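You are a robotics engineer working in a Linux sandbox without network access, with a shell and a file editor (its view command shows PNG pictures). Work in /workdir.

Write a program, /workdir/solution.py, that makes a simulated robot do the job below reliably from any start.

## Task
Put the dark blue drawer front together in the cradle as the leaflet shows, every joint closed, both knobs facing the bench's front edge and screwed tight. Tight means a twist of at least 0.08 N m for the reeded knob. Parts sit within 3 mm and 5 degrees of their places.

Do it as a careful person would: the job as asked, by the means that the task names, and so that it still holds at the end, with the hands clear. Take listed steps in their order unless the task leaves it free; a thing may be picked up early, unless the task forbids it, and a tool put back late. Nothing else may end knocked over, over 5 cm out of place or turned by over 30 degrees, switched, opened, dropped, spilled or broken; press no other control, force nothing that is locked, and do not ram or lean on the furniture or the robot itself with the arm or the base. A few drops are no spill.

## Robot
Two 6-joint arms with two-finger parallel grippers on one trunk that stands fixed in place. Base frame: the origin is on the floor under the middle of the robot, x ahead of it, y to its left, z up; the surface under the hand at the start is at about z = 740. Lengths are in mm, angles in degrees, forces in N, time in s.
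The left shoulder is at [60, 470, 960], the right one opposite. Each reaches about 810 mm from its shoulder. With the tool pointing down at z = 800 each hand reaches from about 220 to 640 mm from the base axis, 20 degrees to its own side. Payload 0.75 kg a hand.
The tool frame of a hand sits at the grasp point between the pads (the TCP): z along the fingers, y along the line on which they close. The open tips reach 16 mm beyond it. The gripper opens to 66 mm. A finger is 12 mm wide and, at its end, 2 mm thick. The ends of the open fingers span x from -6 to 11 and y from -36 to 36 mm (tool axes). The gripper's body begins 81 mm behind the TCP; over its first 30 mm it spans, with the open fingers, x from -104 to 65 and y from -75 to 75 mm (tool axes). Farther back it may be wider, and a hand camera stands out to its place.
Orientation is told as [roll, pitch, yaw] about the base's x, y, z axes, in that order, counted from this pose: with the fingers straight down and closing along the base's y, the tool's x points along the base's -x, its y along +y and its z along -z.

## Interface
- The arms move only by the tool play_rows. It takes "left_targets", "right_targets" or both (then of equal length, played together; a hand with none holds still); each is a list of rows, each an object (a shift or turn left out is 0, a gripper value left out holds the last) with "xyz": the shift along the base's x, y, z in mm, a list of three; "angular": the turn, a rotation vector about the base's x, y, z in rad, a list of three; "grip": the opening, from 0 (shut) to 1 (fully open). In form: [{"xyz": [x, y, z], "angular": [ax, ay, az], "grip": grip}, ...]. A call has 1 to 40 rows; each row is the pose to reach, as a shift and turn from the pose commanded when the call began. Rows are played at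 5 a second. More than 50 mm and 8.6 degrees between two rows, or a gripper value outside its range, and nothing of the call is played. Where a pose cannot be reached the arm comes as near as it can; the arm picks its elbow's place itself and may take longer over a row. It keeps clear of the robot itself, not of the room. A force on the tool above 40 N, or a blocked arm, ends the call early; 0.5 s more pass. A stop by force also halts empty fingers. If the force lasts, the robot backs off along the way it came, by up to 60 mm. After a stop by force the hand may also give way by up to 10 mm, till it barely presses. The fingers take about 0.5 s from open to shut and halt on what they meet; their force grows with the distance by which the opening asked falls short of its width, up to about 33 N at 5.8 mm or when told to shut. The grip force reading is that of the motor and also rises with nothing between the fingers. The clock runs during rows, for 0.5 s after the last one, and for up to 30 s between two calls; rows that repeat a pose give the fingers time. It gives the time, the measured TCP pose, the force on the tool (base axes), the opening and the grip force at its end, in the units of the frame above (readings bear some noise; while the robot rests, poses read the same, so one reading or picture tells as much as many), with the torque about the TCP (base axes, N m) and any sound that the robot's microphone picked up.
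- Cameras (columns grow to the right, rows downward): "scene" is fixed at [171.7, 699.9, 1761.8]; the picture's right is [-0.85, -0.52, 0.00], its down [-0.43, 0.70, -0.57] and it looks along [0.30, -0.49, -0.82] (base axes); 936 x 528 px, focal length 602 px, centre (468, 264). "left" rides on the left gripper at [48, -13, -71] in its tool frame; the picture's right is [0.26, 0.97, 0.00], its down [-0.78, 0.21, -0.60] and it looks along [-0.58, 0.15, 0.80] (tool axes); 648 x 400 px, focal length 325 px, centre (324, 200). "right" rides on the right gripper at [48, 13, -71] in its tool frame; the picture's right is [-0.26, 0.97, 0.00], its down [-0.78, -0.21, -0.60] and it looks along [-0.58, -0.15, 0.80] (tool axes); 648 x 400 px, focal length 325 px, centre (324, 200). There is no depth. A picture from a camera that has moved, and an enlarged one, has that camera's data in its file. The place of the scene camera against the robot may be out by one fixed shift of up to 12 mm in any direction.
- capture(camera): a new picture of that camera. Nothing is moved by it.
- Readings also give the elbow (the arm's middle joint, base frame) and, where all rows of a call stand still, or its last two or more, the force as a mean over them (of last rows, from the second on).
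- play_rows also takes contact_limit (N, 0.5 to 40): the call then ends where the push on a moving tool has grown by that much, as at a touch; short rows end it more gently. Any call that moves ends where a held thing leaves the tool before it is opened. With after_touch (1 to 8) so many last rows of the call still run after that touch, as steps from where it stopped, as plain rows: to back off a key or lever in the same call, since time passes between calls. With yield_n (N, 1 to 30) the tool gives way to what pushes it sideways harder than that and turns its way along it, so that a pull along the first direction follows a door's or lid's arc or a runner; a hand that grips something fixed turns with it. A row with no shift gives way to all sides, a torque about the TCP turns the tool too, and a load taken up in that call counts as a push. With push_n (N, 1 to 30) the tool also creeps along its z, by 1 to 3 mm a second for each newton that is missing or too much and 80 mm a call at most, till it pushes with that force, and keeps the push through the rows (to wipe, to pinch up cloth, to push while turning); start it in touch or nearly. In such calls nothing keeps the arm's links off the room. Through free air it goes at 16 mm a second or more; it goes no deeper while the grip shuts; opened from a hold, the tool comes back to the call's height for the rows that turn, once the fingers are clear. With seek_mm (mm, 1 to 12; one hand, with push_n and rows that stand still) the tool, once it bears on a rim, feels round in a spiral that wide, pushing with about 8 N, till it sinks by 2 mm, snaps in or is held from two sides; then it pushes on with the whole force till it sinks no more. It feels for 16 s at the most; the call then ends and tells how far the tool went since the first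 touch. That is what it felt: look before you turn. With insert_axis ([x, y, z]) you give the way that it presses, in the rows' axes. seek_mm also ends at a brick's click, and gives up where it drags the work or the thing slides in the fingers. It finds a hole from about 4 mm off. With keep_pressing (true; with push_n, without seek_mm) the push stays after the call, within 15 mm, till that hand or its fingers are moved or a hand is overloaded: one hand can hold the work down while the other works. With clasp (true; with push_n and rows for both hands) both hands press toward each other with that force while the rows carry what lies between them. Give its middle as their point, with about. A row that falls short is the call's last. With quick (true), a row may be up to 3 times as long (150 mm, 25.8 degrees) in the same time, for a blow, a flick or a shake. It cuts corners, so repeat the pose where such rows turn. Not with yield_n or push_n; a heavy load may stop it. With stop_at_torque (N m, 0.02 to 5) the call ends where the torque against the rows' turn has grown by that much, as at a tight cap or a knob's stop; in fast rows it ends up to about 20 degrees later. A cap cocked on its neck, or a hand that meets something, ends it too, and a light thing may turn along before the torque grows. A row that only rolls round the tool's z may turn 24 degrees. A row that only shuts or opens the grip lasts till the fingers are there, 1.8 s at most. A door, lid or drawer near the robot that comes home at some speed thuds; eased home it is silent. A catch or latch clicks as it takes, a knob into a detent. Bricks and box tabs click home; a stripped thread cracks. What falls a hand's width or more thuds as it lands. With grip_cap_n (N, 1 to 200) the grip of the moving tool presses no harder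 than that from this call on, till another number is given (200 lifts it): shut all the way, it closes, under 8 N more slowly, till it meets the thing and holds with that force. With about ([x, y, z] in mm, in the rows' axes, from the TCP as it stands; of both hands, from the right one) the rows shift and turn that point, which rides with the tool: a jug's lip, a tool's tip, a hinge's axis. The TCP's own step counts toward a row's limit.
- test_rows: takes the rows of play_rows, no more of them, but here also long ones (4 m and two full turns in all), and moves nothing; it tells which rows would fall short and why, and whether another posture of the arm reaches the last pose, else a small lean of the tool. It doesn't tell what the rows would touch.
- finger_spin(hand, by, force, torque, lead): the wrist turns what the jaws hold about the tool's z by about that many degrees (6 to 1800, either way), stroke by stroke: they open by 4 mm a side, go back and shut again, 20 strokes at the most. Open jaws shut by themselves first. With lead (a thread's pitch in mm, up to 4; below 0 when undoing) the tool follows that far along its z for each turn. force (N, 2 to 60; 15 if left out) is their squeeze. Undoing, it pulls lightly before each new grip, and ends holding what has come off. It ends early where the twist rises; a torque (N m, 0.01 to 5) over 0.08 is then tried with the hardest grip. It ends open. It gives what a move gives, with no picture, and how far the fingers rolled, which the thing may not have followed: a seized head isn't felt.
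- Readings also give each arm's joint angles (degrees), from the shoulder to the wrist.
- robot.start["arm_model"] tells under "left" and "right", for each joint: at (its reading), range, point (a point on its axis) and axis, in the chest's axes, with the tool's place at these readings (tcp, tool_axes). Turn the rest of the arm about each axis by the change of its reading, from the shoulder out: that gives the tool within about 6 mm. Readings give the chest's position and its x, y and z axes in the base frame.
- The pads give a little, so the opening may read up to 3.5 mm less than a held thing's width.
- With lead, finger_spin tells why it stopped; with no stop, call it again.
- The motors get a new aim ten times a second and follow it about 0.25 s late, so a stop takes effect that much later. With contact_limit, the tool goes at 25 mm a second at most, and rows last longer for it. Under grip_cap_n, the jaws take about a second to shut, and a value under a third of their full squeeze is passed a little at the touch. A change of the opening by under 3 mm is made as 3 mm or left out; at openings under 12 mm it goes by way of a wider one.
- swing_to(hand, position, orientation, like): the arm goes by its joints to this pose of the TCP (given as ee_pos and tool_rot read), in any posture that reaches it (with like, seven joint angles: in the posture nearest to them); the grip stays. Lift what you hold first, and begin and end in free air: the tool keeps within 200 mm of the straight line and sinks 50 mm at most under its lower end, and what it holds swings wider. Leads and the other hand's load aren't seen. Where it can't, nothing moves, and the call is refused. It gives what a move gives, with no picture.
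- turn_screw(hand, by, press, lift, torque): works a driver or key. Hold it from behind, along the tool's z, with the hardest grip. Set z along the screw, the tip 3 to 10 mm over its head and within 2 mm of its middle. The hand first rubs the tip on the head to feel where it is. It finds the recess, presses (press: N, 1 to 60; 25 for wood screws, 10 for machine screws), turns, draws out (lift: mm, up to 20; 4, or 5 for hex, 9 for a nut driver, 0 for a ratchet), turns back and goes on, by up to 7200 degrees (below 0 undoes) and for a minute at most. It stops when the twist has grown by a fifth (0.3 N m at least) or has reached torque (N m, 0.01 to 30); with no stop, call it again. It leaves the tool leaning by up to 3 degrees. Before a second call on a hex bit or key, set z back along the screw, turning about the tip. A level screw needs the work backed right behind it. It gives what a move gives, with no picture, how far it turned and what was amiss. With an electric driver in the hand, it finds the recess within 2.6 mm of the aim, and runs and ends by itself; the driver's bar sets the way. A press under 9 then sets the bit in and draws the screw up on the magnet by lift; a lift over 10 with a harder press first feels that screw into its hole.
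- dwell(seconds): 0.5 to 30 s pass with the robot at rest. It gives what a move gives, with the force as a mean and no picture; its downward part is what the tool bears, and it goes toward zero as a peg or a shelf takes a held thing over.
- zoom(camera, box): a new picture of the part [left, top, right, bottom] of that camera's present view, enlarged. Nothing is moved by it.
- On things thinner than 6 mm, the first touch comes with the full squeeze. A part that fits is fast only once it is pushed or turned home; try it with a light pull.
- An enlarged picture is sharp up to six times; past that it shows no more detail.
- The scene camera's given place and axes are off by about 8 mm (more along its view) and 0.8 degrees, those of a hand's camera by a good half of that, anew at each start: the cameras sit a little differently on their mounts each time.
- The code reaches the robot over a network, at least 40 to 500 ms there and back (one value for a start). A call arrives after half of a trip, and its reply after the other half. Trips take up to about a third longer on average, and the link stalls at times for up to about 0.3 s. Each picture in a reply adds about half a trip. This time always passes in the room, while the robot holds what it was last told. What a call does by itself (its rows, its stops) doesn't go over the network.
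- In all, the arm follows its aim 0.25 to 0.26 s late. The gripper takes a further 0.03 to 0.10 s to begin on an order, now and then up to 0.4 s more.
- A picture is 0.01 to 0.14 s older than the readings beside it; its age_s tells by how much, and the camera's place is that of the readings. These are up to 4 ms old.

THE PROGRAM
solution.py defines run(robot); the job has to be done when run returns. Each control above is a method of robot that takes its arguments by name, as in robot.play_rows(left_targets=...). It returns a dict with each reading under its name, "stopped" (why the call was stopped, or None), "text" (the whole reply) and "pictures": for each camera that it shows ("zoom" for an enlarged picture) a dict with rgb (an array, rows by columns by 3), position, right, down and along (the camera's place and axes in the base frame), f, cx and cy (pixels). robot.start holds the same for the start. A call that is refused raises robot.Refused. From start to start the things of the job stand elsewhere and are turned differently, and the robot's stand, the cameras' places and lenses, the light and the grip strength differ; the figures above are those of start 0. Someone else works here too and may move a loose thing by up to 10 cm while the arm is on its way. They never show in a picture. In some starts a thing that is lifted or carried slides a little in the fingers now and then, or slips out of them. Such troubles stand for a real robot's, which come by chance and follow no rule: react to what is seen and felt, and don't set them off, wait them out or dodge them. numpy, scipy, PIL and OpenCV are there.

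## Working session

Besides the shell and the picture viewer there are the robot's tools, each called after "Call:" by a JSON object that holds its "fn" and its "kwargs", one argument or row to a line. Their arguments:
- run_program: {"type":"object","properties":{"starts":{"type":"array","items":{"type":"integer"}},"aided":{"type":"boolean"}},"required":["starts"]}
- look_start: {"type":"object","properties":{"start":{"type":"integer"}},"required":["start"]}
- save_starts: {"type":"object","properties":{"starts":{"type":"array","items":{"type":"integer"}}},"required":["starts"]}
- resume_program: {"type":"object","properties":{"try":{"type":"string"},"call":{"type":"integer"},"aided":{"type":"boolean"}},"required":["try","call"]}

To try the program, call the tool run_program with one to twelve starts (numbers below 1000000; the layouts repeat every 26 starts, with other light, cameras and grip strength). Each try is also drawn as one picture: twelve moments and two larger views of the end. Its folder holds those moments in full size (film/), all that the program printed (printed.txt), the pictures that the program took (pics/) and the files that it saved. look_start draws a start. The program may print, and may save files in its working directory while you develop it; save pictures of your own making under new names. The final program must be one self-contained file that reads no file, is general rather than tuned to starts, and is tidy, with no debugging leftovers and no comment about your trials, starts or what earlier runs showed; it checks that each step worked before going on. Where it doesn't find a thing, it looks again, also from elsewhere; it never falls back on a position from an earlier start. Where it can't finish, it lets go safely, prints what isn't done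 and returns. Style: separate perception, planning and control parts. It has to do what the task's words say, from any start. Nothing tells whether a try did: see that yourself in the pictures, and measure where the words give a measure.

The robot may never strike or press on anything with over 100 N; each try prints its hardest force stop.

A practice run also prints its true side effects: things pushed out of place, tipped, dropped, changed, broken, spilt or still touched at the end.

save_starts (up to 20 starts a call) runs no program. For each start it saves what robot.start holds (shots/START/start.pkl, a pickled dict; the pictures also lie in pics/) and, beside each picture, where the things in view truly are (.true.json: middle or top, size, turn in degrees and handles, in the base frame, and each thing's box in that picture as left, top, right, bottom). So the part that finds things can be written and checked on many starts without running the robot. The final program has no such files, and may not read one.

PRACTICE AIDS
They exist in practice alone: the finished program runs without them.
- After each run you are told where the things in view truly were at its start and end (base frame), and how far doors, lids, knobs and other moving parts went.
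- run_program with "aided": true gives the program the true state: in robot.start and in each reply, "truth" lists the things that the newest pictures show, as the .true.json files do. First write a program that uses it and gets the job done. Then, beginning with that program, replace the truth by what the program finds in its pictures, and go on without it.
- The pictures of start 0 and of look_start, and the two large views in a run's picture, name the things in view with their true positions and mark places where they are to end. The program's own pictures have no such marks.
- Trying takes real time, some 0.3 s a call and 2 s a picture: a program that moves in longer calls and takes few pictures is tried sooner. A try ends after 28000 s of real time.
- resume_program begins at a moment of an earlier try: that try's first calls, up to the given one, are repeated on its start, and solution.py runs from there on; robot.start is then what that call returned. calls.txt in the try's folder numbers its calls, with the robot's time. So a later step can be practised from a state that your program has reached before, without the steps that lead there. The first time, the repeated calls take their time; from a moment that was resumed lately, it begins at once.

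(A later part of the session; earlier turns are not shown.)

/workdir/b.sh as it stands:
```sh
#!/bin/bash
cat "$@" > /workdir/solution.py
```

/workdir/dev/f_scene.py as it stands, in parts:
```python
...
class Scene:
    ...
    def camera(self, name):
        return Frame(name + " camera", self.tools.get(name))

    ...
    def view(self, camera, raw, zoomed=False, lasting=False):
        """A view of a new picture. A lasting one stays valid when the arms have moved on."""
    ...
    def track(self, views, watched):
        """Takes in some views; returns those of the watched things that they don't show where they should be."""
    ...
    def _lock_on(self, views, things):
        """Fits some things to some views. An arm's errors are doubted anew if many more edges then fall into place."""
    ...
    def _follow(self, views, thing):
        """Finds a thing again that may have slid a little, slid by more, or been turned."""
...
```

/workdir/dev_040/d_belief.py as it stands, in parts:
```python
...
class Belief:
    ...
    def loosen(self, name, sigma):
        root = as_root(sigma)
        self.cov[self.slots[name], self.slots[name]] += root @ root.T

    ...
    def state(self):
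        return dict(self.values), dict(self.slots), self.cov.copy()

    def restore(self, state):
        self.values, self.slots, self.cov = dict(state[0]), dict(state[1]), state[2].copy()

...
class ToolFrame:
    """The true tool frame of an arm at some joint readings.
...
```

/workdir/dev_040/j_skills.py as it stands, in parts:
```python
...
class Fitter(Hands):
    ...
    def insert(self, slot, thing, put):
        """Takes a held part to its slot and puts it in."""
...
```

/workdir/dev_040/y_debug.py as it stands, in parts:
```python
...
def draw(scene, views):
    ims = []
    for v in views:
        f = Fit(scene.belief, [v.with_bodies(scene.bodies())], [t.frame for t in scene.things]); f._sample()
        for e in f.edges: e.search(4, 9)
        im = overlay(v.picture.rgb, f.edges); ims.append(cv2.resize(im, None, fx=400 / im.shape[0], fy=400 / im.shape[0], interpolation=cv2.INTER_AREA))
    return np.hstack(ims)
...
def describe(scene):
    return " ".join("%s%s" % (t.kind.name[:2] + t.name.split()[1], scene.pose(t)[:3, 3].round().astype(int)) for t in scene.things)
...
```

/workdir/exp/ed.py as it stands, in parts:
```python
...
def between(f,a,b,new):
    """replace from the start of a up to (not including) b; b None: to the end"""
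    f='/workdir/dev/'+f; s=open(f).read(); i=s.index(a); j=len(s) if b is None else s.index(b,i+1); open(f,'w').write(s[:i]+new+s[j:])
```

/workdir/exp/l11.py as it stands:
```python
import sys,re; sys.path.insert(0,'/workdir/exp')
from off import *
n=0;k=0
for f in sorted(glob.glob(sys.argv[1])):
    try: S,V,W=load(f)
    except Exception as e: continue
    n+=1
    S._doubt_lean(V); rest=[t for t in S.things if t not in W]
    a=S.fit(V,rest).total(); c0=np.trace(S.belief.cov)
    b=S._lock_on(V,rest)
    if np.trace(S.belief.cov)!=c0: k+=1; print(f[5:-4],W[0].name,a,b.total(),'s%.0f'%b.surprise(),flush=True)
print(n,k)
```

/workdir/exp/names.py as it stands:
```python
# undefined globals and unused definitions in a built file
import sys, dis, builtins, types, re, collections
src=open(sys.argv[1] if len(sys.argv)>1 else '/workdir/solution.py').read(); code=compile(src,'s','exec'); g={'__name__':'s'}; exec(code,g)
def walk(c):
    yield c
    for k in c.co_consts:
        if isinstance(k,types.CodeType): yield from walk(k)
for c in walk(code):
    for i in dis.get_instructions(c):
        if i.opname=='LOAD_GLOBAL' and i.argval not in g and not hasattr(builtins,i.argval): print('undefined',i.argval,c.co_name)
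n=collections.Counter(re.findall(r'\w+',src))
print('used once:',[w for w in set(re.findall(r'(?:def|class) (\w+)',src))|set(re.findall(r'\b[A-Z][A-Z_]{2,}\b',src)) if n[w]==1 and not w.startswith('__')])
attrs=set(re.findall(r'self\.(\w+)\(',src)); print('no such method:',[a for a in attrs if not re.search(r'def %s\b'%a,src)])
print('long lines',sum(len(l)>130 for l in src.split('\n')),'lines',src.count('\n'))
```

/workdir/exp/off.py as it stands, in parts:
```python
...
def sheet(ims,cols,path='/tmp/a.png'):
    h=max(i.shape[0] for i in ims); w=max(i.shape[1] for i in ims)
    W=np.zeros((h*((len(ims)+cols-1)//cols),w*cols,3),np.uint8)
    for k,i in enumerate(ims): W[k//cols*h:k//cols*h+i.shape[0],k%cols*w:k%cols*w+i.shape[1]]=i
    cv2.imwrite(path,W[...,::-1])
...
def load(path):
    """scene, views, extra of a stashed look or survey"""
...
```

```bash
cd /workdir && cat > exp/l12.py <<'E'
import sys,re; sys.path.insert(0,'/workdir/exp')
from off import *
ims=[]
for f in sys.argv[1:]:
    S,V,W=load(f); a=draw(S,V); S.track(V,W); b=draw(S,V); ims+= [a,b]; print(f,describe(S))
sheet(ims,2)
E
python3 exp/l12.py runs/040_start297/look0184.pkl runs/040_start297/look0190.pkl runs/040_start300/look0335.pkl runs/040_start302/look0353.pkl; grep -n -A14 "PICK upright 19" runs/040_start297/log.txt | cut -c1-200
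```

```text
runs/040_start297/look0184.pkl pa10[ 544 -280  752] mu19[423 412 758] st26[469 249 847] cr34[472  92 740] kn38[ 335 -458  739] kn41[468 593 740] ra43[309 116 750] ra45[472  92 774] pa48[366 624 739] st54[473 -66 847]
runs/040_start297/look0190.pkl pa10[ 544 -280  752] mu19[424 415 804] st26[469 250 847] cr34[472  93 740] kn38[ 335 -458  739] kn41[468 593 740] ra43[309 117 750] ra45[472  92 774] pa48[366 624 739] st54[473 -65 847]
runs/040_start300/look0335.pkl ra8[477  85 956] ra15[476  84 775] st22[478 242 847] mu29[476  84 847] st36[475 -74 847] cr40[476  84 740] kn44[401 591 740] pa48[476   4 847] pa51[477 164 845] kn55[ 561 -336  740]
runs/040_start302/look0353.pkl ra8[479  86 950] ra15[478  90 774] pa20[478  11 846] pa23[478 169 846] cr27[478  90 740] kn31[475 594 739] kn35[ 332 -321  740] st37[478 -67 847] mu39[476  90 847] st45[477 248 847]
143:[181 314] PICK upright 19 left w45 at[-8.  0. -6.] z[1.  0.  0.3] x[-0.3  0.   1. ] cost 0.3 q [ -4.  17. 124.  24.  40.  76.] muntin
144-[184 325]     look upright 19 d0.3/0.1 4/38 74/74   
145-[186 327]     look upright 19 d0.5/0.2 0/26 87/87   
146-[190 333]     look upright 19 d0.3/0.5 3/24 81/81   
147-[190 333]   held w45 at[-9. -0. -6.] z[1.  0.  0.3] x[-0.3 -0.   1. ] width 43.9
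148-[190 333] INSERT muntin left cost 0.1 q [  61.   35.  101. -101.   61.  136.]
149-[192 346]     look upright 19 d1.2/0.7 0/0 66/67   
150-[194 355]     lift 32.4..32.5 aside 1.8 [ 1.7 -0.7 32.5] rot [-0.1  0.1 -0.3] lean -1.3 F [-4.  4.  3.]
151-[196 355]     look upright 19 d0.7/0.5 103/130 0/22 20/23 17/21 73/79 75/80   
152-[196 355]     lift 32.8..33.0 aside 1.7 [-0.2 -0.7 32.8] rot [-0.1 -1.2 -0.5] lean -0.5 F [-4.  4.  3.]
153-[197 357]     lift 24.5..24.5 aside 0.2 [ 0.4  0.  24.5] rot [-0.   0.1  0. ] lean -0.5 F [-5.  8.  3.]
154-[199 357]     look upright 19 d0.2/0.1 122/129 84/86   
155-[199 357]     lift 24.1..24.2 aside 0.2 [ 0.3  0.1 24.2] rot [-0.   0.1 -0. ] lean -0.5 F [-5.  8.  3.]
156-[199 357]   STEP muntin 20.0 [0. 0. 0.]
157-[200 360]     lift 15.8..15.9 aside 0.4 [ 0.1 -0.  15.9] rot [-0.  -0.2  0. ] lean -0.5 F [-5.  9.  4.]
```

View /tmp/a.png

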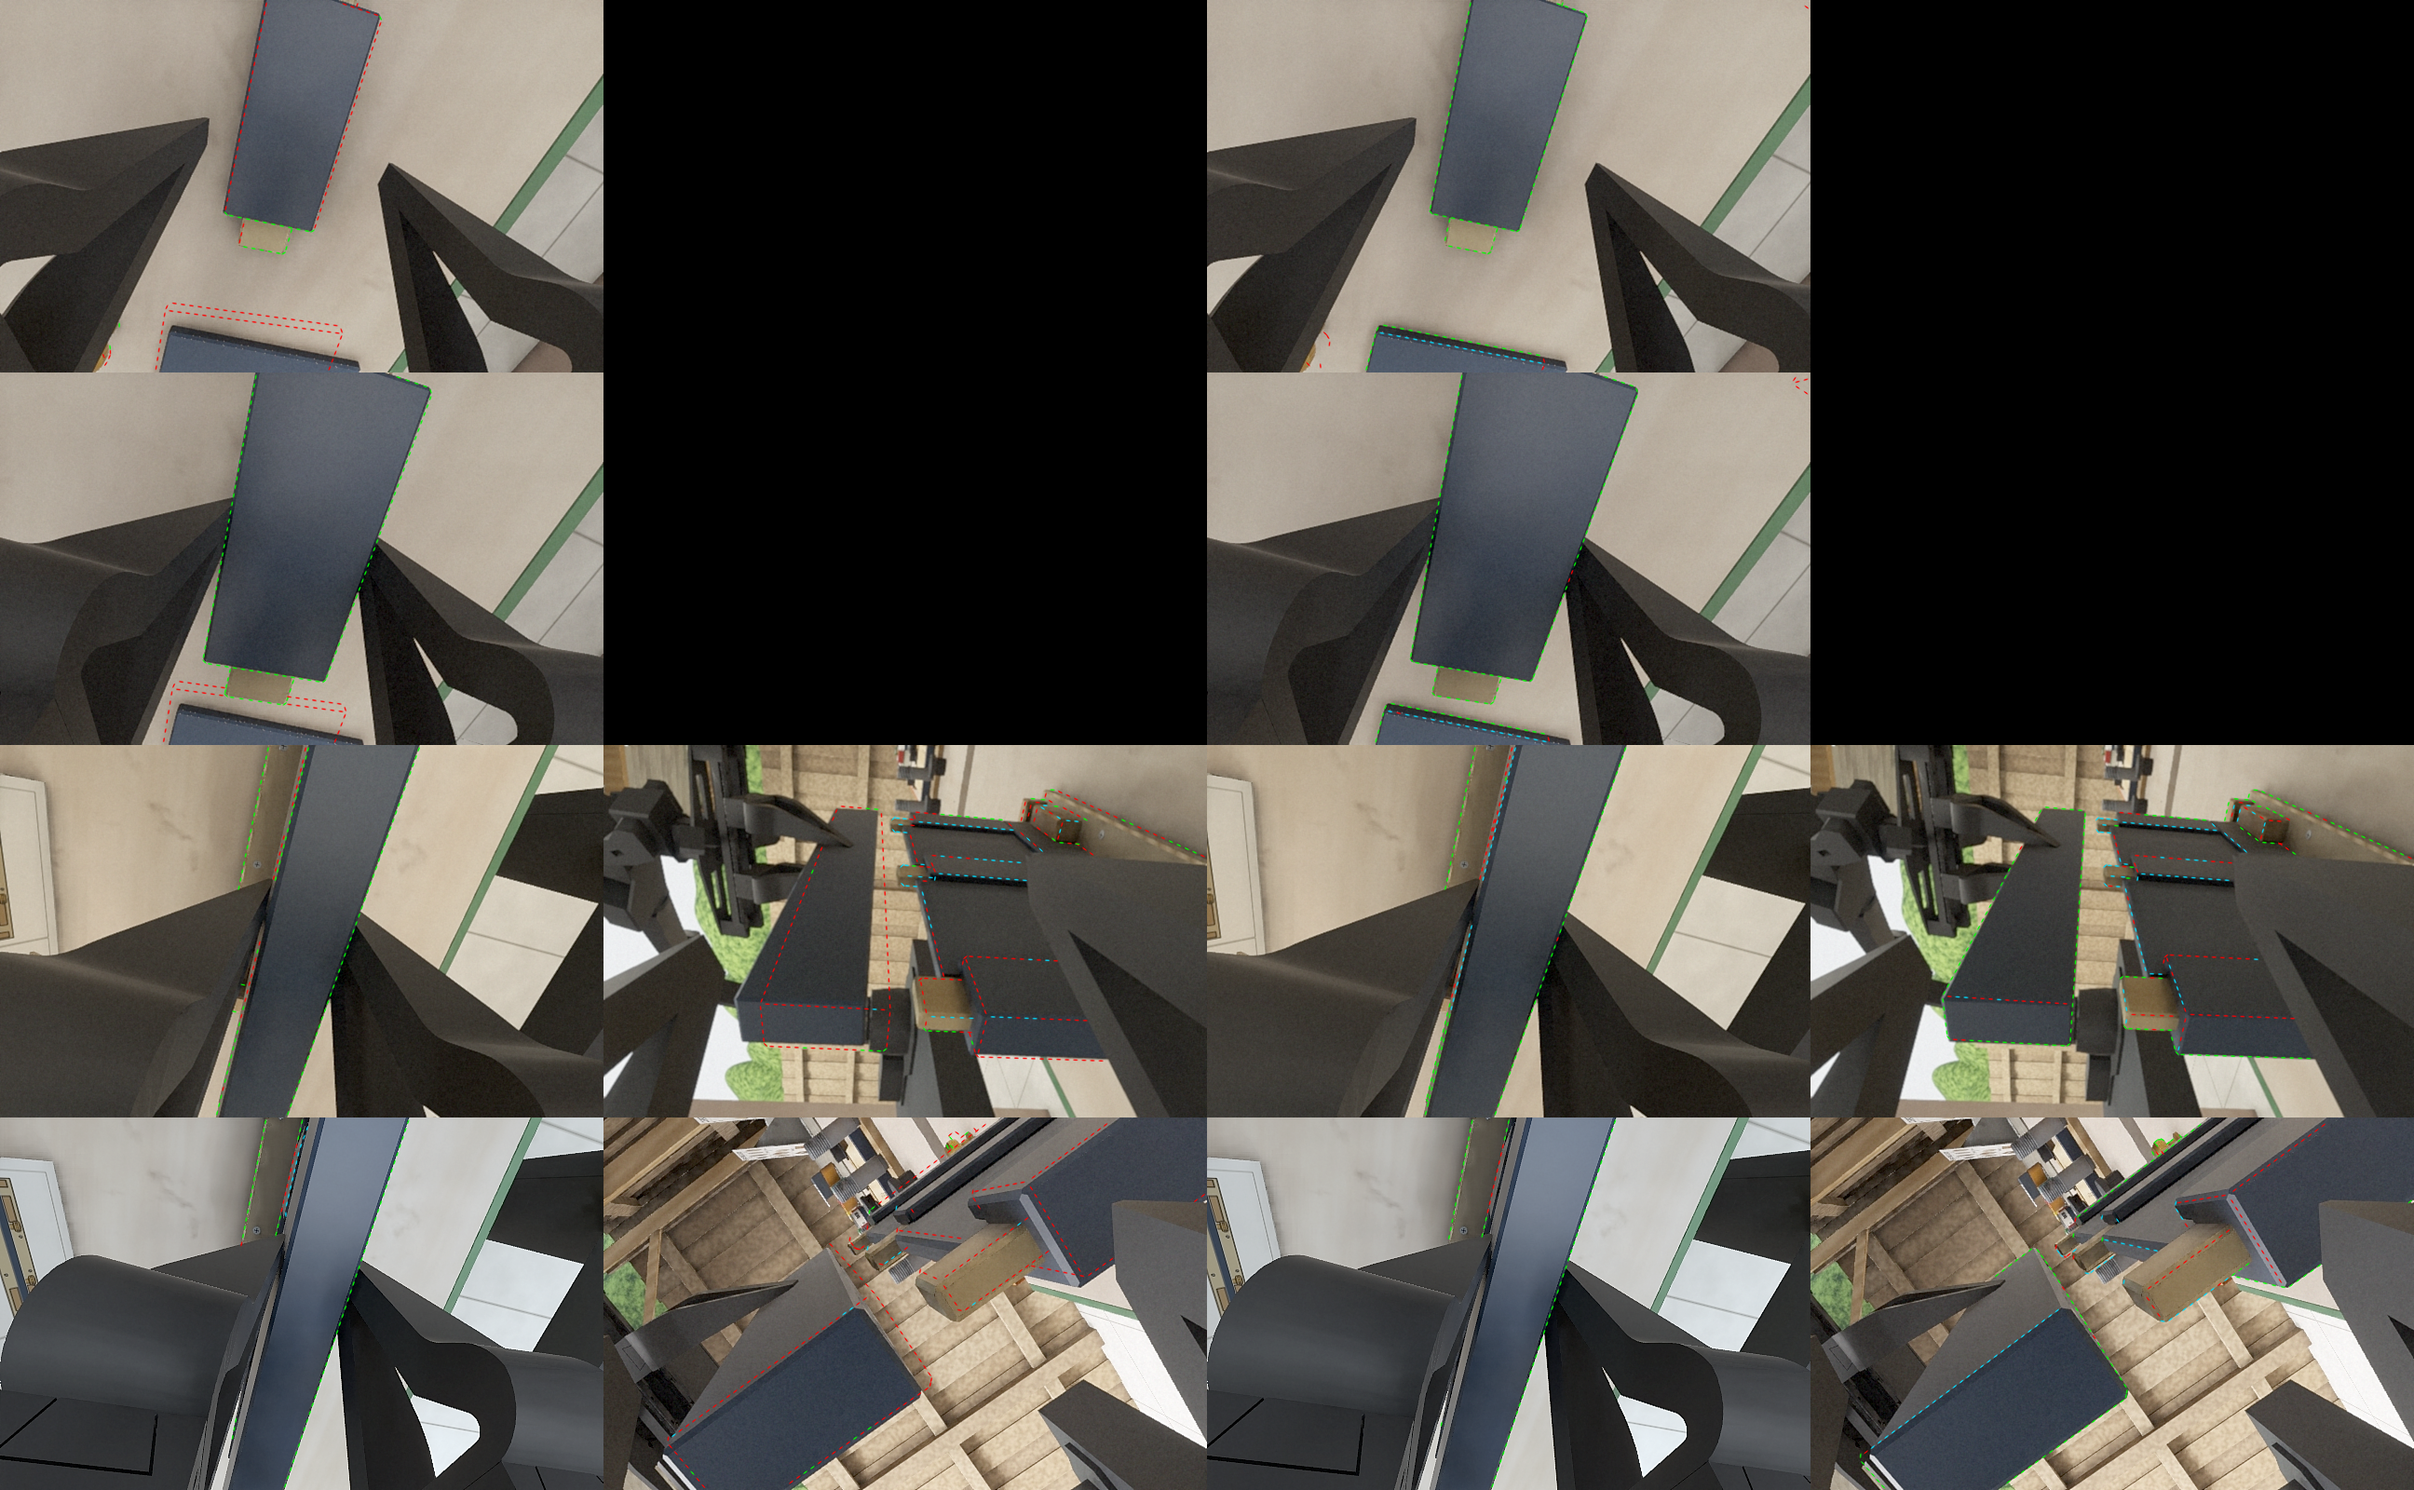

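```bash
cd /workdir && python3 - <<'E'
import sys
sys.path.insert(0,'/workdir/exp'); from ed import *
between('f_scene.py','    def _lock_on(self','    def _follow(self','''    def _lock_on(self, views, things):
        """Fits some things to some views. An arm's errors are doubted anew if the placed things then fit far better."""
        def tally(fit):
            return sum((fit.counts[thing.frame] for thing in things if thing.placed), np.zeros(2))

        fit = self.fit(views, things)
        for hand in [view.camera.parent.hand for view in views if view.camera.parent]:
            (found, expected), before = tally(fit), self.belief.state()
            many = 1.15 * found + 12
            if many < expected:
                self.belief.loosen(hand, 0.5 * ToolFrame.ERRORS)
                again = self.fit(views, things)
                if tally(again)[0] > many:
                    fit = again
                else:
                    self.belief.restore(before)
        return fit

''')
E
grep -n -B2 -A22 "def _lock_on" dev/f_scene.py
(timeout 570 python3 exp/l11.py 'runs/03[67]_start2*/look*.pkl' > /tmp/a.txt &  timeout 570 python3 exp/l11.py 'runs/0[34][09]_start*/look*.pkl' > /tmp/b.txt; wait); cat /tmp/a.txt /tmp/b.txt
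```

```text
248-        return [thing for thing in watched if not self._follow(views, thing)]
249-
250:    def _lock_on(self, views, things):
251-        """Fits some things to some views. An arm's errors are doubted anew if the placed things then fit far better."""
252-        def tally(fit):
253-            return sum((fit.counts[thing.frame] for thing in things if thing.placed), np.zeros(2))
254-
255-        fit = self.fit(views, things)
256-        for hand in [view.camera.parent.hand for view in views if view.camera.parent]:
257-            (found, expected), before = tally(fit), self.belief.state()
258-            many = 1.15 * found + 12
259-            if many < expected:
260-                self.belief.loosen(hand, 0.5 * ToolFrame.ERRORS)
261-                again = self.fit(views, things)
262-                if tally(again)[0] > many:
263-                    fit = again
264-                else:
265-                    self.belief.restore(before)
266-        return fit
267-
268-    def _follow(self, views, thing):
269-        """Finds a thing again that may have slid a little, slid by more, or been turned."""
270-        before, usual = self.belief.state(), None
271-        best = (0.35 if thing.holder else 0.5, None)
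272-        for start, size, handicap, enough in list(self._guesses(thing)):
036_start208/look0229 upright 52 [222. 274.] [266. 276.] s3
036_start210/look0273 upright 23 [201. 268.] [252. 269.] s36
036_start217/look0085 upright 62 [138. 248.] [221. 242.] s24
036_start217/look0088 upright 62 [123. 238.] [224. 238.] s38
036_start217/look0093 upright 62 [126. 238.] [220. 235.] s34
036_start217/look0097 upright 62 [130. 238.] [216. 241.] s34
036_start217/look0101 upright 62 [132. 258.] [206. 260.] s35
036_start217/look0107 upright 62 [146. 259.] [242. 261.] s44
036_start217/look0111 upright 62 [161. 270.] [210. 265.] s24
036_start217/look0114 upright 62 [157. 267.] [223. 263.] s23
036_start217/look0196 upright 30 [ 93. 157.] [145. 158.] s15
036_start219/look0081 rail 28 [168. 261.] [244. 261.] s3
036_start219/look0086 rail 28 [180. 272.] [258. 271.] s4
036_start219/look0091 rail 28 [213. 269.] [254. 272.] s3
036_start219/look0096 rail 28 [209. 263.] [246. 263.] s2
036_start219/look0101 rail 28 [202. 272.] [259. 270.] s2
036_start219/look0108 rail 28 [213. 273.] [253. 270.] s11
036_start219/look0112 rail 28 [220. 264.] [255. 263.] s11
036_start219/look0261 upright 30 [115. 188.] [186. 191.] s3
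036_start226/look0157 upright 21 [201. 247.] [231. 245.] s15
036_start231/look0120 upright 37 [120. 168.] [151. 167.] s25
037_start235/look0018 upright 22 [ 57. 145.] [113. 156.] s33
037_start237/look0083 upright 52 [162. 216.] [209. 216.] s6
037_start237/look0186 upright 39 [115. 189.] [154. 189.] s17
037_start237/look0189 upright 39 [124. 198.] [161. 199.] s3
037_start237/look0279 panel 27 [ 94. 115.] [128. 148.] s8
037_start237/look0283 panel 27 [ 85. 114.] [116. 142.] s8
037_start239/look0203 upright 24 [ 72. 158.] [130. 161.] s22
037_start239/look0211 upright 24 [ 91. 175.] [142. 172.] s10
037_start244/look0212 upright 36 [138. 193.] [182. 193.] s7
037_start244/look0563 knob 26 [ 76. 104.] [101. 108.] s19
037_start246/look0353 rail 12 [72. 96.] [ 99. 107.] s29
037_start248/look0177 upright 29 [ 79. 124.] [110. 126.] s12
037_start248/look0424 rail 7 [59. 82.] [81. 91.] s13
037_start250/look0340 rail 45 [54. 98.] [ 72. 114.] s19
037_start253/look0084 upright 50 [45. 72.] [69. 71.] s18
037_start253/look0582 knob 35 [209. 261.] [256. 264.] s12
037_start256/look0230 panel 19 [ 73. 111.] [106. 110.] s4
3423 38
030_start109/look0653 knob 30 [147. 195.] [182. 185.] s10
030_start109/look0658 knob 30 [150. 199.] [191. 195.] s15
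030_start114/look0180 upright 25 [144. 187.] [175. 183.] s5
030_start123/look0185 upright 46 [ 63. 107.] [105. 110.] s18
030_start124/look0152 upright 22 [32. 87.] [74. 87.] s2
030_start124/look0280 upright 29 [116. 188.] [165. 188.] s4
030_start124/look0302 upright 29 [125. 170.] [157. 167.] s9
030_start124/look0624 knob 70 [100. 143.] [136. 143.] s21
030_start124/look0630 knob 70 [109. 143.] [141. 142.] s15
030_start125/look0221 upright 53 [ 83. 114.] [112. 115.] s1
030_start125/look0245 upright 53 [ 89. 127.] [121. 129.] s1
039_start235/look0385 rail 49 [ 77. 111.] [101. 110.] s8
039_start258/look0482 knob 29 [170. 221.] [223. 230.] s10
039_start263/look0127 upright 32 [200. 263.] [244. 263.] s7
039_start263/look0131 upright 32 [204. 268.] [248. 267.] s8
039_start263/look0150 upright 32 [210. 260.] [240. 260.] s4
039_start270/look0141 upright 48 [ 94. 126.] [119. 125.] s2
039_start277/look0152 upright 26 [101. 138.] [135. 142.] s4
039_start277/look0156 upright 26 [ 95. 151.] [143. 150.] s4
039_start277/look0401 knob 43 [164. 268.] [249. 264.] s25
```

```bash
cd /workdir && ./b.sh dev/[a-k]_*.py && python3 exp/names.py; cp -r dev dev_041; cp solution.py dev_041/solution_final.py; ./b.sh dev/[a-z]_*.py
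```

```text
used once: ['BORDER_CONSTANT', 'OPENBLAS_NUM_THREADS', 'BORDER_REPLICATE']
no such method: []
long lines 0 lines 3380
```

Call:
{"fn": "run_program", "kwargs": {
  "starts": [306,307,308,309,310,311,313,315,317,319,321,331]
}}

```text
start 306: the program ran to its end; ended at 1063 s after 763 calls; force stops 0; side effects: none; picture: runs/041_start306/film.png
truly, at the start (base frame, mm): frame rail middle [394.0, -3.0, 762.0], turned -91.0 degrees; frame rail middle [324.0, 2.0, 750.0], turned -94.0 degrees; frame stile middle [318.0, 274.0, 750.0], turned 3.0 degrees; frame muntin middle [416.0, 267.0, 750.0], turned 1.0 degrees; frame stile middle [507.0, 285.0, 750.0], turned 6.0 degrees; infill panel middle [365.0, -313.0, 764.0], turned -90.0 degrees; infill panel middle [462.0, -470.0, 750.0], turned -22.0 degrees; reeded knob middle [511.0, 437.0, 754.0], turned -14.0 degrees; reeded knob middle [587.0, -122.0, 754.0], turned 123.0 degrees; leaflet middle [653.0, 363.0, 873.0], turned -90.0 degrees
truly, at the end (base frame, mm): frame rail middle [472.0, -9.0, 774.0], turned -90.0 degrees; frame rail middle [472.0, -9.0, 920.0], turned -90.0 degrees; frame stile middle [472.0, 149.0, 847.0], turned -90.0 degrees; frame muntin middle [472.0, -9.0, 847.0], turned -90.0 degrees; frame stile middle [472.0, -166.0, 847.0], turned 90.0 degrees; infill panel middle [466.0, -87.0, 846.0], turned -90.0 degrees; infill panel middle [466.0, 70.0, 846.0], turned -90.0 degrees; reeded knob middle [453.0, 70.0, 846.0], turned -91.0 degrees; reeded knob middle [453.0, -87.0, 846.0], turned -90.0 degrees; leaflet middle [653.0, 363.0, 873.0], turned -90.0 degrees
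Setback: the rail isn't where it should be
The drawer front is done.

start 307: the program ran to its end; ended at 1029 s after 661 calls; force stops 0; side effects: none; picture: runs/041_start307/film.png
truly, at the start (base frame, mm): frame rail middle [395.0, 8.0, 762.0], turned -88.0 degrees; frame rail middle [319.0, 68.0, 750.0], turned -89.0 degrees; frame stile middle [312.0, 355.0, 750.0], turned 4.0 degrees; frame muntin middle [401.0, 299.0, 750.0], turned -13.0 degrees; frame stile middle [485.0, 354.0, 750.0], turned 6.0 degrees; infill panel middle [409.0, -351.0, 759.0], turned -39.0 degrees; infill panel middle [600.0, -136.0, 750.0], turned 83.0 degrees; reeded knob middle [340.0, 466.0, 754.0], turned -54.0 degrees; reeded knob middle [577.0, -353.0, 754.0], turned -40.0 degrees
truly, at the end (base frame, mm): frame rail middle [472.0, 41.0, 774.0], turned -90.0 degrees; frame rail middle [472.0, 41.0, 920.0], turned -90.0 degrees; frame stile middle [472.0, -116.0, 847.0], turned 90.0 degrees; frame muntin middle [472.0, 41.0, 847.0], turned -90.0 degrees; frame stile middle [472.0, 199.0, 847.0], turned -90.0 degrees; infill panel middle [466.0, -38.0, 846.0], turned -90.0 degrees; infill panel middle [466.0, 120.0, 846.0], turned 90.0 degrees; reeded knob middle [453.0, 120.0, 846.0], turned 90.0 degrees; reeded knob middle [453.0, -38.0, 846.0], turned -90.0 degrees
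Setback: the upright isn't where it should be
The drawer front is done.

start 308: the program ran to its end; ended at 1221 s after 791 calls; force stops 0; side effects: none; picture: runs/041_start308/film.png
truly, at the start (base frame, mm): frame rail middle [387.0, 83.0, 762.0], turned -91.0 degrees; frame rail middle [316.0, 51.0, 750.0], turned -90.0 degrees; frame stile middle [314.0, 365.0, 750.0], turned -5.0 degrees; frame muntin middle [398.0, 365.0, 750.0], turned 9.0 degrees; frame stile middle [499.0, 415.0, 750.0], turned 7.0 degrees; infill panel middle [365.0, -213.0, 764.0], turned -90.0 degrees; infill panel middle [603.0, 58.0, 750.0], turned -171.0 degrees; reeded knob middle [378.0, 576.0, 754.0], turned 165.0 degrees; reeded knob middle [419.0, -369.0, 754.0], turned 92.0 degrees
truly, at the end (base frame, mm): frame rail middle [471.0, 91.0, 774.0], turned -90.0 degrees; frame rail middle [472.0, 92.0, 920.0], turned -90.0 degrees; frame stile middle [472.0, -66.0, 847.0], turned 90.0 degrees; frame muntin middle [472.0, 91.0, 847.0], turned -90.0 degrees; frame stile middle [472.0, 249.0, 847.0], turned -90.0 degrees; infill panel middle [466.0, 13.0, 846.0], turned -90.0 degrees; infill panel middle [466.0, 170.0, 846.0], turned -90.0 degrees; reeded knob middle [453.0, 170.0, 846.0], turned 90.0 degrees; reeded knob middle [453.0, 13.0, 846.0], turned 90.0 degrees; leaflet middle [706.0, 469.0, 873.0], turned -94.0 degrees
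Setback: the panel isn't where it should be
Setback: the panel isn't where it should be
The drawer front is done.

start 309: the program ran to its end; ended at 1134 s after 699 calls; force stops 0; side effects: none; picture: runs/041_start309/film.png
truly, at the start (base frame, mm): frame rail middle [411.0, -13.0, 762.0], turned -90.0 degrees; frame rail middle [336.0, 0.0, 750.0], turned -89.0 degrees; frame stile middle [322.0, 303.0, 750.0], turned 4.0 degrees; frame muntin middle [428.0, 277.0, 750.0], turned -4.0 degrees; frame stile middle [533.0, 311.0, 750.0], turned 0.0 degrees; infill panel middle [353.0, -293.0, 764.0], turned 12.0 degrees; infill panel middle [533.0, -38.0, 759.0], turned -96.0 degrees; reeded knob middle [393.0, 508.0, 754.0], turned -58.0 degrees; reeded knob middle [512.0, -404.0, 754.0], turned 102.0 degrees
truly, at the end (base frame, mm): frame rail middle [472.0, -11.0, 774.0], turned -90.0 degrees; frame rail middle [472.0, -11.0, 920.0], turned -90.0 degrees; frame stile middle [472.0, -169.0, 847.0], turned 90.0 degrees; frame muntin middle [472.0, -11.0, 847.0], turned -90.0 degrees; frame stile middle [472.0, 147.0, 847.0], turned -90.0 degrees; infill panel middle [466.0, 68.0, 846.0], turned -90.0 degrees; infill panel middle [466.0, -90.0, 846.0], turned 90.0 degrees; reeded knob middle [453.0, 68.0, 846.0], turned 90.0 degrees; reeded knob middle [453.0, -90.0, 846.0], turned 90.0 degrees
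Setback: the upright isn't where it should be
Setback: the panel isn't where it should be
The drawer front is done.

start 310: the program ran to its end; ended at 988 s after 663 calls; force stops 0; side effects: none; picture: runs/041_start310/film.png
truly, at the start (base frame, mm): frame rail middle [394.0, 118.0, 762.0], turned -85.0 degrees; frame rail middle [320.0, 106.0, 750.0], turned -89.0 degrees; frame stile middle [315.0, 426.0, 750.0], turned 1.0 degrees; frame muntin middle [403.0, 399.0, 750.0], turned 0.0 degrees; frame stile middle [475.0, 386.0, 750.0], turned -3.0 degrees; infill panel middle [419.0, -188.0, 764.0], turned 70.0 degrees; infill panel middle [606.0, -174.0, 758.0], turned -35.0 degrees; reeded knob middle [478.0, 506.0, 754.0], turned 159.0 degrees; reeded knob middle [411.0, -347.0, 754.0], turned 102.0 degrees
truly, at the end (base frame, mm): frame rail middle [471.0, 91.0, 774.0], turned -90.0 degrees; frame rail middle [472.0, 91.0, 920.0], turned -90.0 degrees; frame stile middle [472.0, 249.0, 847.0], turned -90.0 degrees; frame muntin middle [472.0, 91.0, 847.0], turned -90.0 degrees; frame stile middle [472.0, -66.0, 847.0], turned 90.0 degrees; infill panel middle [466.0, 13.0, 846.0], turned 90.0 degrees; infill panel middle [465.0, 171.0, 846.0], turned -90.0 degrees; reeded knob middle [453.0, 171.0, 846.0], turned -90.0 degrees; reeded knob middle [453.0, 13.0, 846.0], turned 90.0 degrees
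The drawer front is done.

start 311: the program ran to its end; ended at 1193 s after 713 calls; force stops 0; side effects: none; picture: runs/041_start311/film.png
truly, at the start (base frame, mm): frame rail middle [460.0, 58.0, 762.0], turned 94.0 degrees; frame rail middle [375.0, 105.0, 750.0], turned -88.0 degrees; frame stile middle [373.0, 394.0, 750.0], turned -1.0 degrees; frame muntin middle [484.0, 393.0, 750.0], turned 16.0 degrees; frame stile middle [641.0, 321.0, 750.0], turned 21.0 degrees; infill panel middle [415.0, -213.0, 764.0], turned -90.0 degrees; infill panel middle [664.0, -210.0, 757.0], turned 48.0 degrees; reeded knob middle [503.0, 503.0, 754.0], turned -25.0 degrees; reeded knob middle [375.0, -323.0, 754.0], turned -97.0 degrees; leaflet middle [825.0, 342.0, 873.0], turned -85.0 degrees
truly, at the end (base frame, mm): frame rail middle [522.0, 91.0, 774.0], turned 90.0 degrees; frame rail middle [522.0, 91.0, 920.0], turned -90.0 degrees; frame stile middle [522.0, 249.0, 847.0], turned -90.0 degrees; frame muntin middle [522.0, 91.0, 847.0], turned -90.0 degrees; frame stile middle [522.0, -66.0, 847.0], turned 90.0 degrees; infill panel middle [516.0, 12.0, 846.0], turned 90.0 degrees; infill panel middle [516.0, 170.0, 846.0], turned 90.0 degrees; reeded knob middle [503.0, 170.0, 846.0], turned -90.0 degrees; reeded knob middle [503.0, 12.0, 846.0], turned 90.0 degrees
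The drawer front is done.

start 313: the program ran to its end; ended at 1036 s after 702 calls; force stops 0; side effects: none; picture: runs/041_start313/film.png
truly, at the start (base frame, mm): frame rail middle [387.0, 77.0, 762.0], turned -87.0 degrees; frame rail middle [307.0, 30.0, 750.0], turned -91.0 degrees; frame stile middle [332.0, 392.0, 750.0], turned 1.0 degrees; frame muntin middle [438.0, 382.0, 750.0], turned 31.0 degrees; frame stile middle [566.0, 350.0, 750.0], turned 29.0 degrees; infill panel middle [494.0, 74.0, 762.0], turned -173.0 degrees; infill panel middle [588.0, -144.0, 758.0], turned 125.0 degrees; reeded knob middle [377.0, 525.0, 754.0], turned 35.0 degrees; reeded knob middle [424.0, -332.0, 754.0], turned 141.0 degrees
truly, at the end (base frame, mm): frame rail middle [471.0, 91.0, 774.0], turned -90.0 degrees; frame rail middle [472.0, 91.0, 920.0], turned -90.0 degrees; frame stile middle [472.0, -67.0, 847.0], turned 90.0 degrees; frame muntin middle [472.0, 91.0, 847.0], turned -90.0 degrees; frame stile middle [471.0, 249.0, 847.0], turned -90.0 degrees; infill panel middle [465.0, 171.0, 846.0], turned -90.0 degrees; infill panel middle [465.0, 14.0, 846.0], turned -90.0 degrees; reeded knob middle [453.0, 171.0, 846.0], turned -90.0 degrees; reeded knob middle [453.0, 14.0, 846.0], turned -90.0 degrees
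The drawer front is done.

start 315: the program ran to its end; ended at 1103 s after 687 calls; force stops 0; side effects: none; picture: runs/041_start315/film.png
truly, at the start (base frame, mm): frame rail middle [416.0, 59.0, 762.0], turned -89.0 degrees; frame rail middle [340.0, 62.0, 750.0], turned -96.0 degrees; frame stile middle [311.0, 400.0, 750.0], turned -5.0 degrees; frame muntin middle [395.0, 406.0, 750.0], turned -2.0 degrees; frame stile middle [507.0, 419.0, 750.0], turned -24.0 degrees; infill panel middle [365.0, -213.0, 764.0], turned -90.0 degrees; infill panel middle [581.0, -137.0, 758.0], turned -123.0 degrees; reeded knob middle [509.0, 564.0, 754.0], turned -40.0 degrees; reeded knob middle [431.0, -415.0, 754.0], turned 140.0 degrees
truly, at the end (base frame, mm): frame rail middle [471.0, 91.0, 774.0], turned -90.0 degrees; frame rail middle [472.0, 92.0, 920.0], turned -90.0 degrees; frame stile middle [472.0, -66.0, 847.0], turned 90.0 degrees; frame muntin middle [472.0, 91.0, 847.0], turned 90.0 degrees; frame stile middle [472.0, 249.0, 847.0], turned -90.0 degrees; infill panel middle [466.0, 13.0, 846.0], turned -90.0 degrees; infill panel middle [465.0, 171.0, 846.0], turned -90.0 degrees; reeded knob middle [453.0, 171.0, 846.0], turned -90.0 degrees; reeded knob middle [453.0, 13.0, 846.0], turned 90.0 degrees
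The drawer front is done.

start 317: the program ran to its end; ended at 1104 s after 739 calls; force stops 0; side effects: none; picture: runs/041_start317/film.png
truly, at the start (base frame, mm): frame rail middle [387.0, 127.0, 762.0], turned -90.0 degrees; frame rail middle [327.0, 61.0, 750.0], turned -90.0 degrees; frame stile middle [330.0, 422.0, 750.0], turned 10.0 degrees; frame muntin middle [447.0, 431.0, 750.0], turned 1.0 degrees; frame stile middle [562.0, 423.0, 750.0], turned -2.0 degrees; infill panel middle [565.0, 64.0, 757.0], turned 128.0 degrees; infill panel middle [542.0, -154.0, 763.0], turned -147.0 degrees; reeded knob middle [372.0, 553.0, 754.0], turned 70.0 degrees; reeded knob middle [579.0, -326.0, 754.0], turned 107.0 degrees
truly, at the end (base frame, mm): frame rail middle [471.0, 91.0, 774.0], turned -90.0 degrees; frame rail middle [472.0, 91.0, 920.0], turned -90.0 degrees; frame stile middle [472.0, -66.0, 847.0], turned 90.0 degrees; frame muntin middle [472.0, 91.0, 847.0], turned -90.0 degrees; frame stile middle [472.0, 249.0, 847.0], turned -90.0 degrees; infill panel middle [466.0, 169.0, 846.0], turned 90.0 degrees; infill panel middle [466.0, 12.0, 846.0], turned -90.0 degrees; reeded knob middle [453.0, 169.0, 846.0], turned -90.0 degrees; reeded knob middle [453.0, 12.0, 846.0], turned -90.0 degrees
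Setback: the upright isn't where it should be
Setback: the knob isn't where it should be
The drawer front is done.

start 319: the program ran to its end; ended at 1151 s after 759 calls; force stops 0; side effects: none; picture: runs/041_start319/film.png
truly, at the start (base frame, mm): frame rail middle [435.0, 2.0, 762.0], turned -91.0 degrees; frame rail middle [366.0, 43.0, 750.0], turned -91.0 degrees; frame stile middle [388.0, 325.0, 750.0], turned -6.0 degrees; frame muntin middle [461.0, 335.0, 750.0], turned -4.0 degrees; frame stile middle [552.0, 333.0, 750.0], turned 13.0 degrees; infill panel middle [415.0, -263.0, 764.0], turned -90.0 degrees; infill panel middle [577.0, -331.0, 759.0], turned -177.0 degrees; reeded knob middle [393.0, 538.0, 754.0], turned 125.0 degrees; reeded knob middle [420.0, -408.0, 754.0], turned 89.0 degrees
truly, at the end (base frame, mm): frame rail middle [521.0, 39.0, 774.0], turned -90.0 degrees; frame rail middle [522.0, 39.0, 920.0], turned -90.0 degrees; frame stile middle [522.0, -119.0, 847.0], turned 90.0 degrees; frame muntin middle [522.0, 39.0, 847.0], turned -90.0 degrees; frame stile middle [522.0, 196.0, 847.0], turned -90.0 degrees; infill panel middle [515.0, -39.0, 846.0], turned -90.0 degrees; infill panel middle [515.0, 117.0, 846.0], turned -90.0 degrees; reeded knob middle [503.0, 117.0, 846.0], turned 90.0 degrees; reeded knob middle [503.0, -39.0, 846.0], turned 90.0 degrees
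Setback: the knob isn't where it should be
The drawer front is done.

start 321: the program ran to its end; ended at 1097 s after 675 calls; force stops 0; side effects: none; picture: runs/041_start321/film.png
truly, at the start (base frame, mm): frame rail middle [395.0, 163.0, 762.0], turned 91.0 degrees; frame rail middle [327.0, 151.0, 750.0], turned -89.0 degrees; frame stile middle [315.0, 439.0, 750.0], turned 7.0 degrees; frame muntin middle [395.0, 437.0, 750.0], turned -1.0 degrees; frame stile middle [477.0, 463.0, 750.0], turned -2.0 degrees; infill panel middle [400.0, -155.0, 764.0], turned -118.0 degrees; infill panel middle [580.0, -102.0, 759.0], turned 8.0 degrees; reeded knob middle [337.0, 638.0, 754.0], turned -62.0 degrees; reeded knob middle [451.0, -320.0, 754.0], turned 112.0 degrees
truly, at the end (base frame, mm): frame rail middle [471.0, 139.0, 774.0], turned -90.0 degrees; frame rail middle [472.0, 139.0, 920.0], turned -90.0 degrees; frame stile middle [472.0, 296.0, 847.0], turned -90.0 degrees; frame muntin middle [472.0, 139.0, 847.0], turned -90.0 degrees; frame stile middle [472.0, -19.0, 847.0], turned 90.0 degrees; infill panel middle [465.0, 61.0, 846.0], turned -90.0 degrees; infill panel middle [465.0, 217.0, 846.0], turned -90.0 degrees; reeded knob middle [453.0, 217.0, 846.0], turned -90.0 degrees; reeded knob middle [453.0, 61.0, 846.0], turned 90.0 degrees; leaflet middle [632.0, 497.0, 873.0], turned -91.0 degrees
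The drawer front is done.

start 331: the program ran to its end; ended at 1252 s after 782 calls; force stops 0; side effects: none; picture: runs/041_start331/film.png
truly, at the start (base frame, mm): frame rail middle [387.0, 94.0, 762.0], turned -93.0 degrees; frame rail middle [321.0, 118.0, 750.0], turned -88.0 degrees; frame stile middle [330.0, 432.0, 750.0], turned 9.0 degrees; frame muntin middle [404.0, 407.0, 750.0], turned 0.0 degrees; frame stile middle [483.0, 393.0, 750.0], turned -4.0 degrees; infill panel middle [395.0, -183.0, 764.0], turned 77.0 degrees; infill panel middle [613.0, -118.0, 750.0], turned 97.0 degrees; reeded knob middle [439.0, 603.0, 754.0], turned 174.0 degrees; reeded knob middle [398.0, -341.0, 754.0], turned -59.0 degrees; leaflet middle [644.0, 482.0, 873.0], turned -84.0 degrees
truly, at the end (base frame, mm): frame rail middle [471.0, 91.0, 774.0], turned -90.0 degrees; frame rail middle [472.0, 91.0, 920.0], turned -90.0 degrees; frame stile middle [472.0, 249.0, 847.0], turned -90.0 degrees; frame muntin middle [472.0, 91.0, 847.0], turned -90.0 degrees; frame stile middle [472.0, -66.0, 847.0], turned 90.0 degrees; infill panel middle [465.0, 13.0, 846.0], turned -90.0 degrees; infill panel middle [465.0, 170.0, 846.0], turned 90.0 degrees; reeded knob middle [453.0, 170.0, 846.0], turned 90.0 degrees; reeded knob middle [453.0, 13.0, 846.0], turned -90.0 degrees; leaflet middle [644.0, 482.0, 873.0], turned -84.0 degrees
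The drawer front is done.
```

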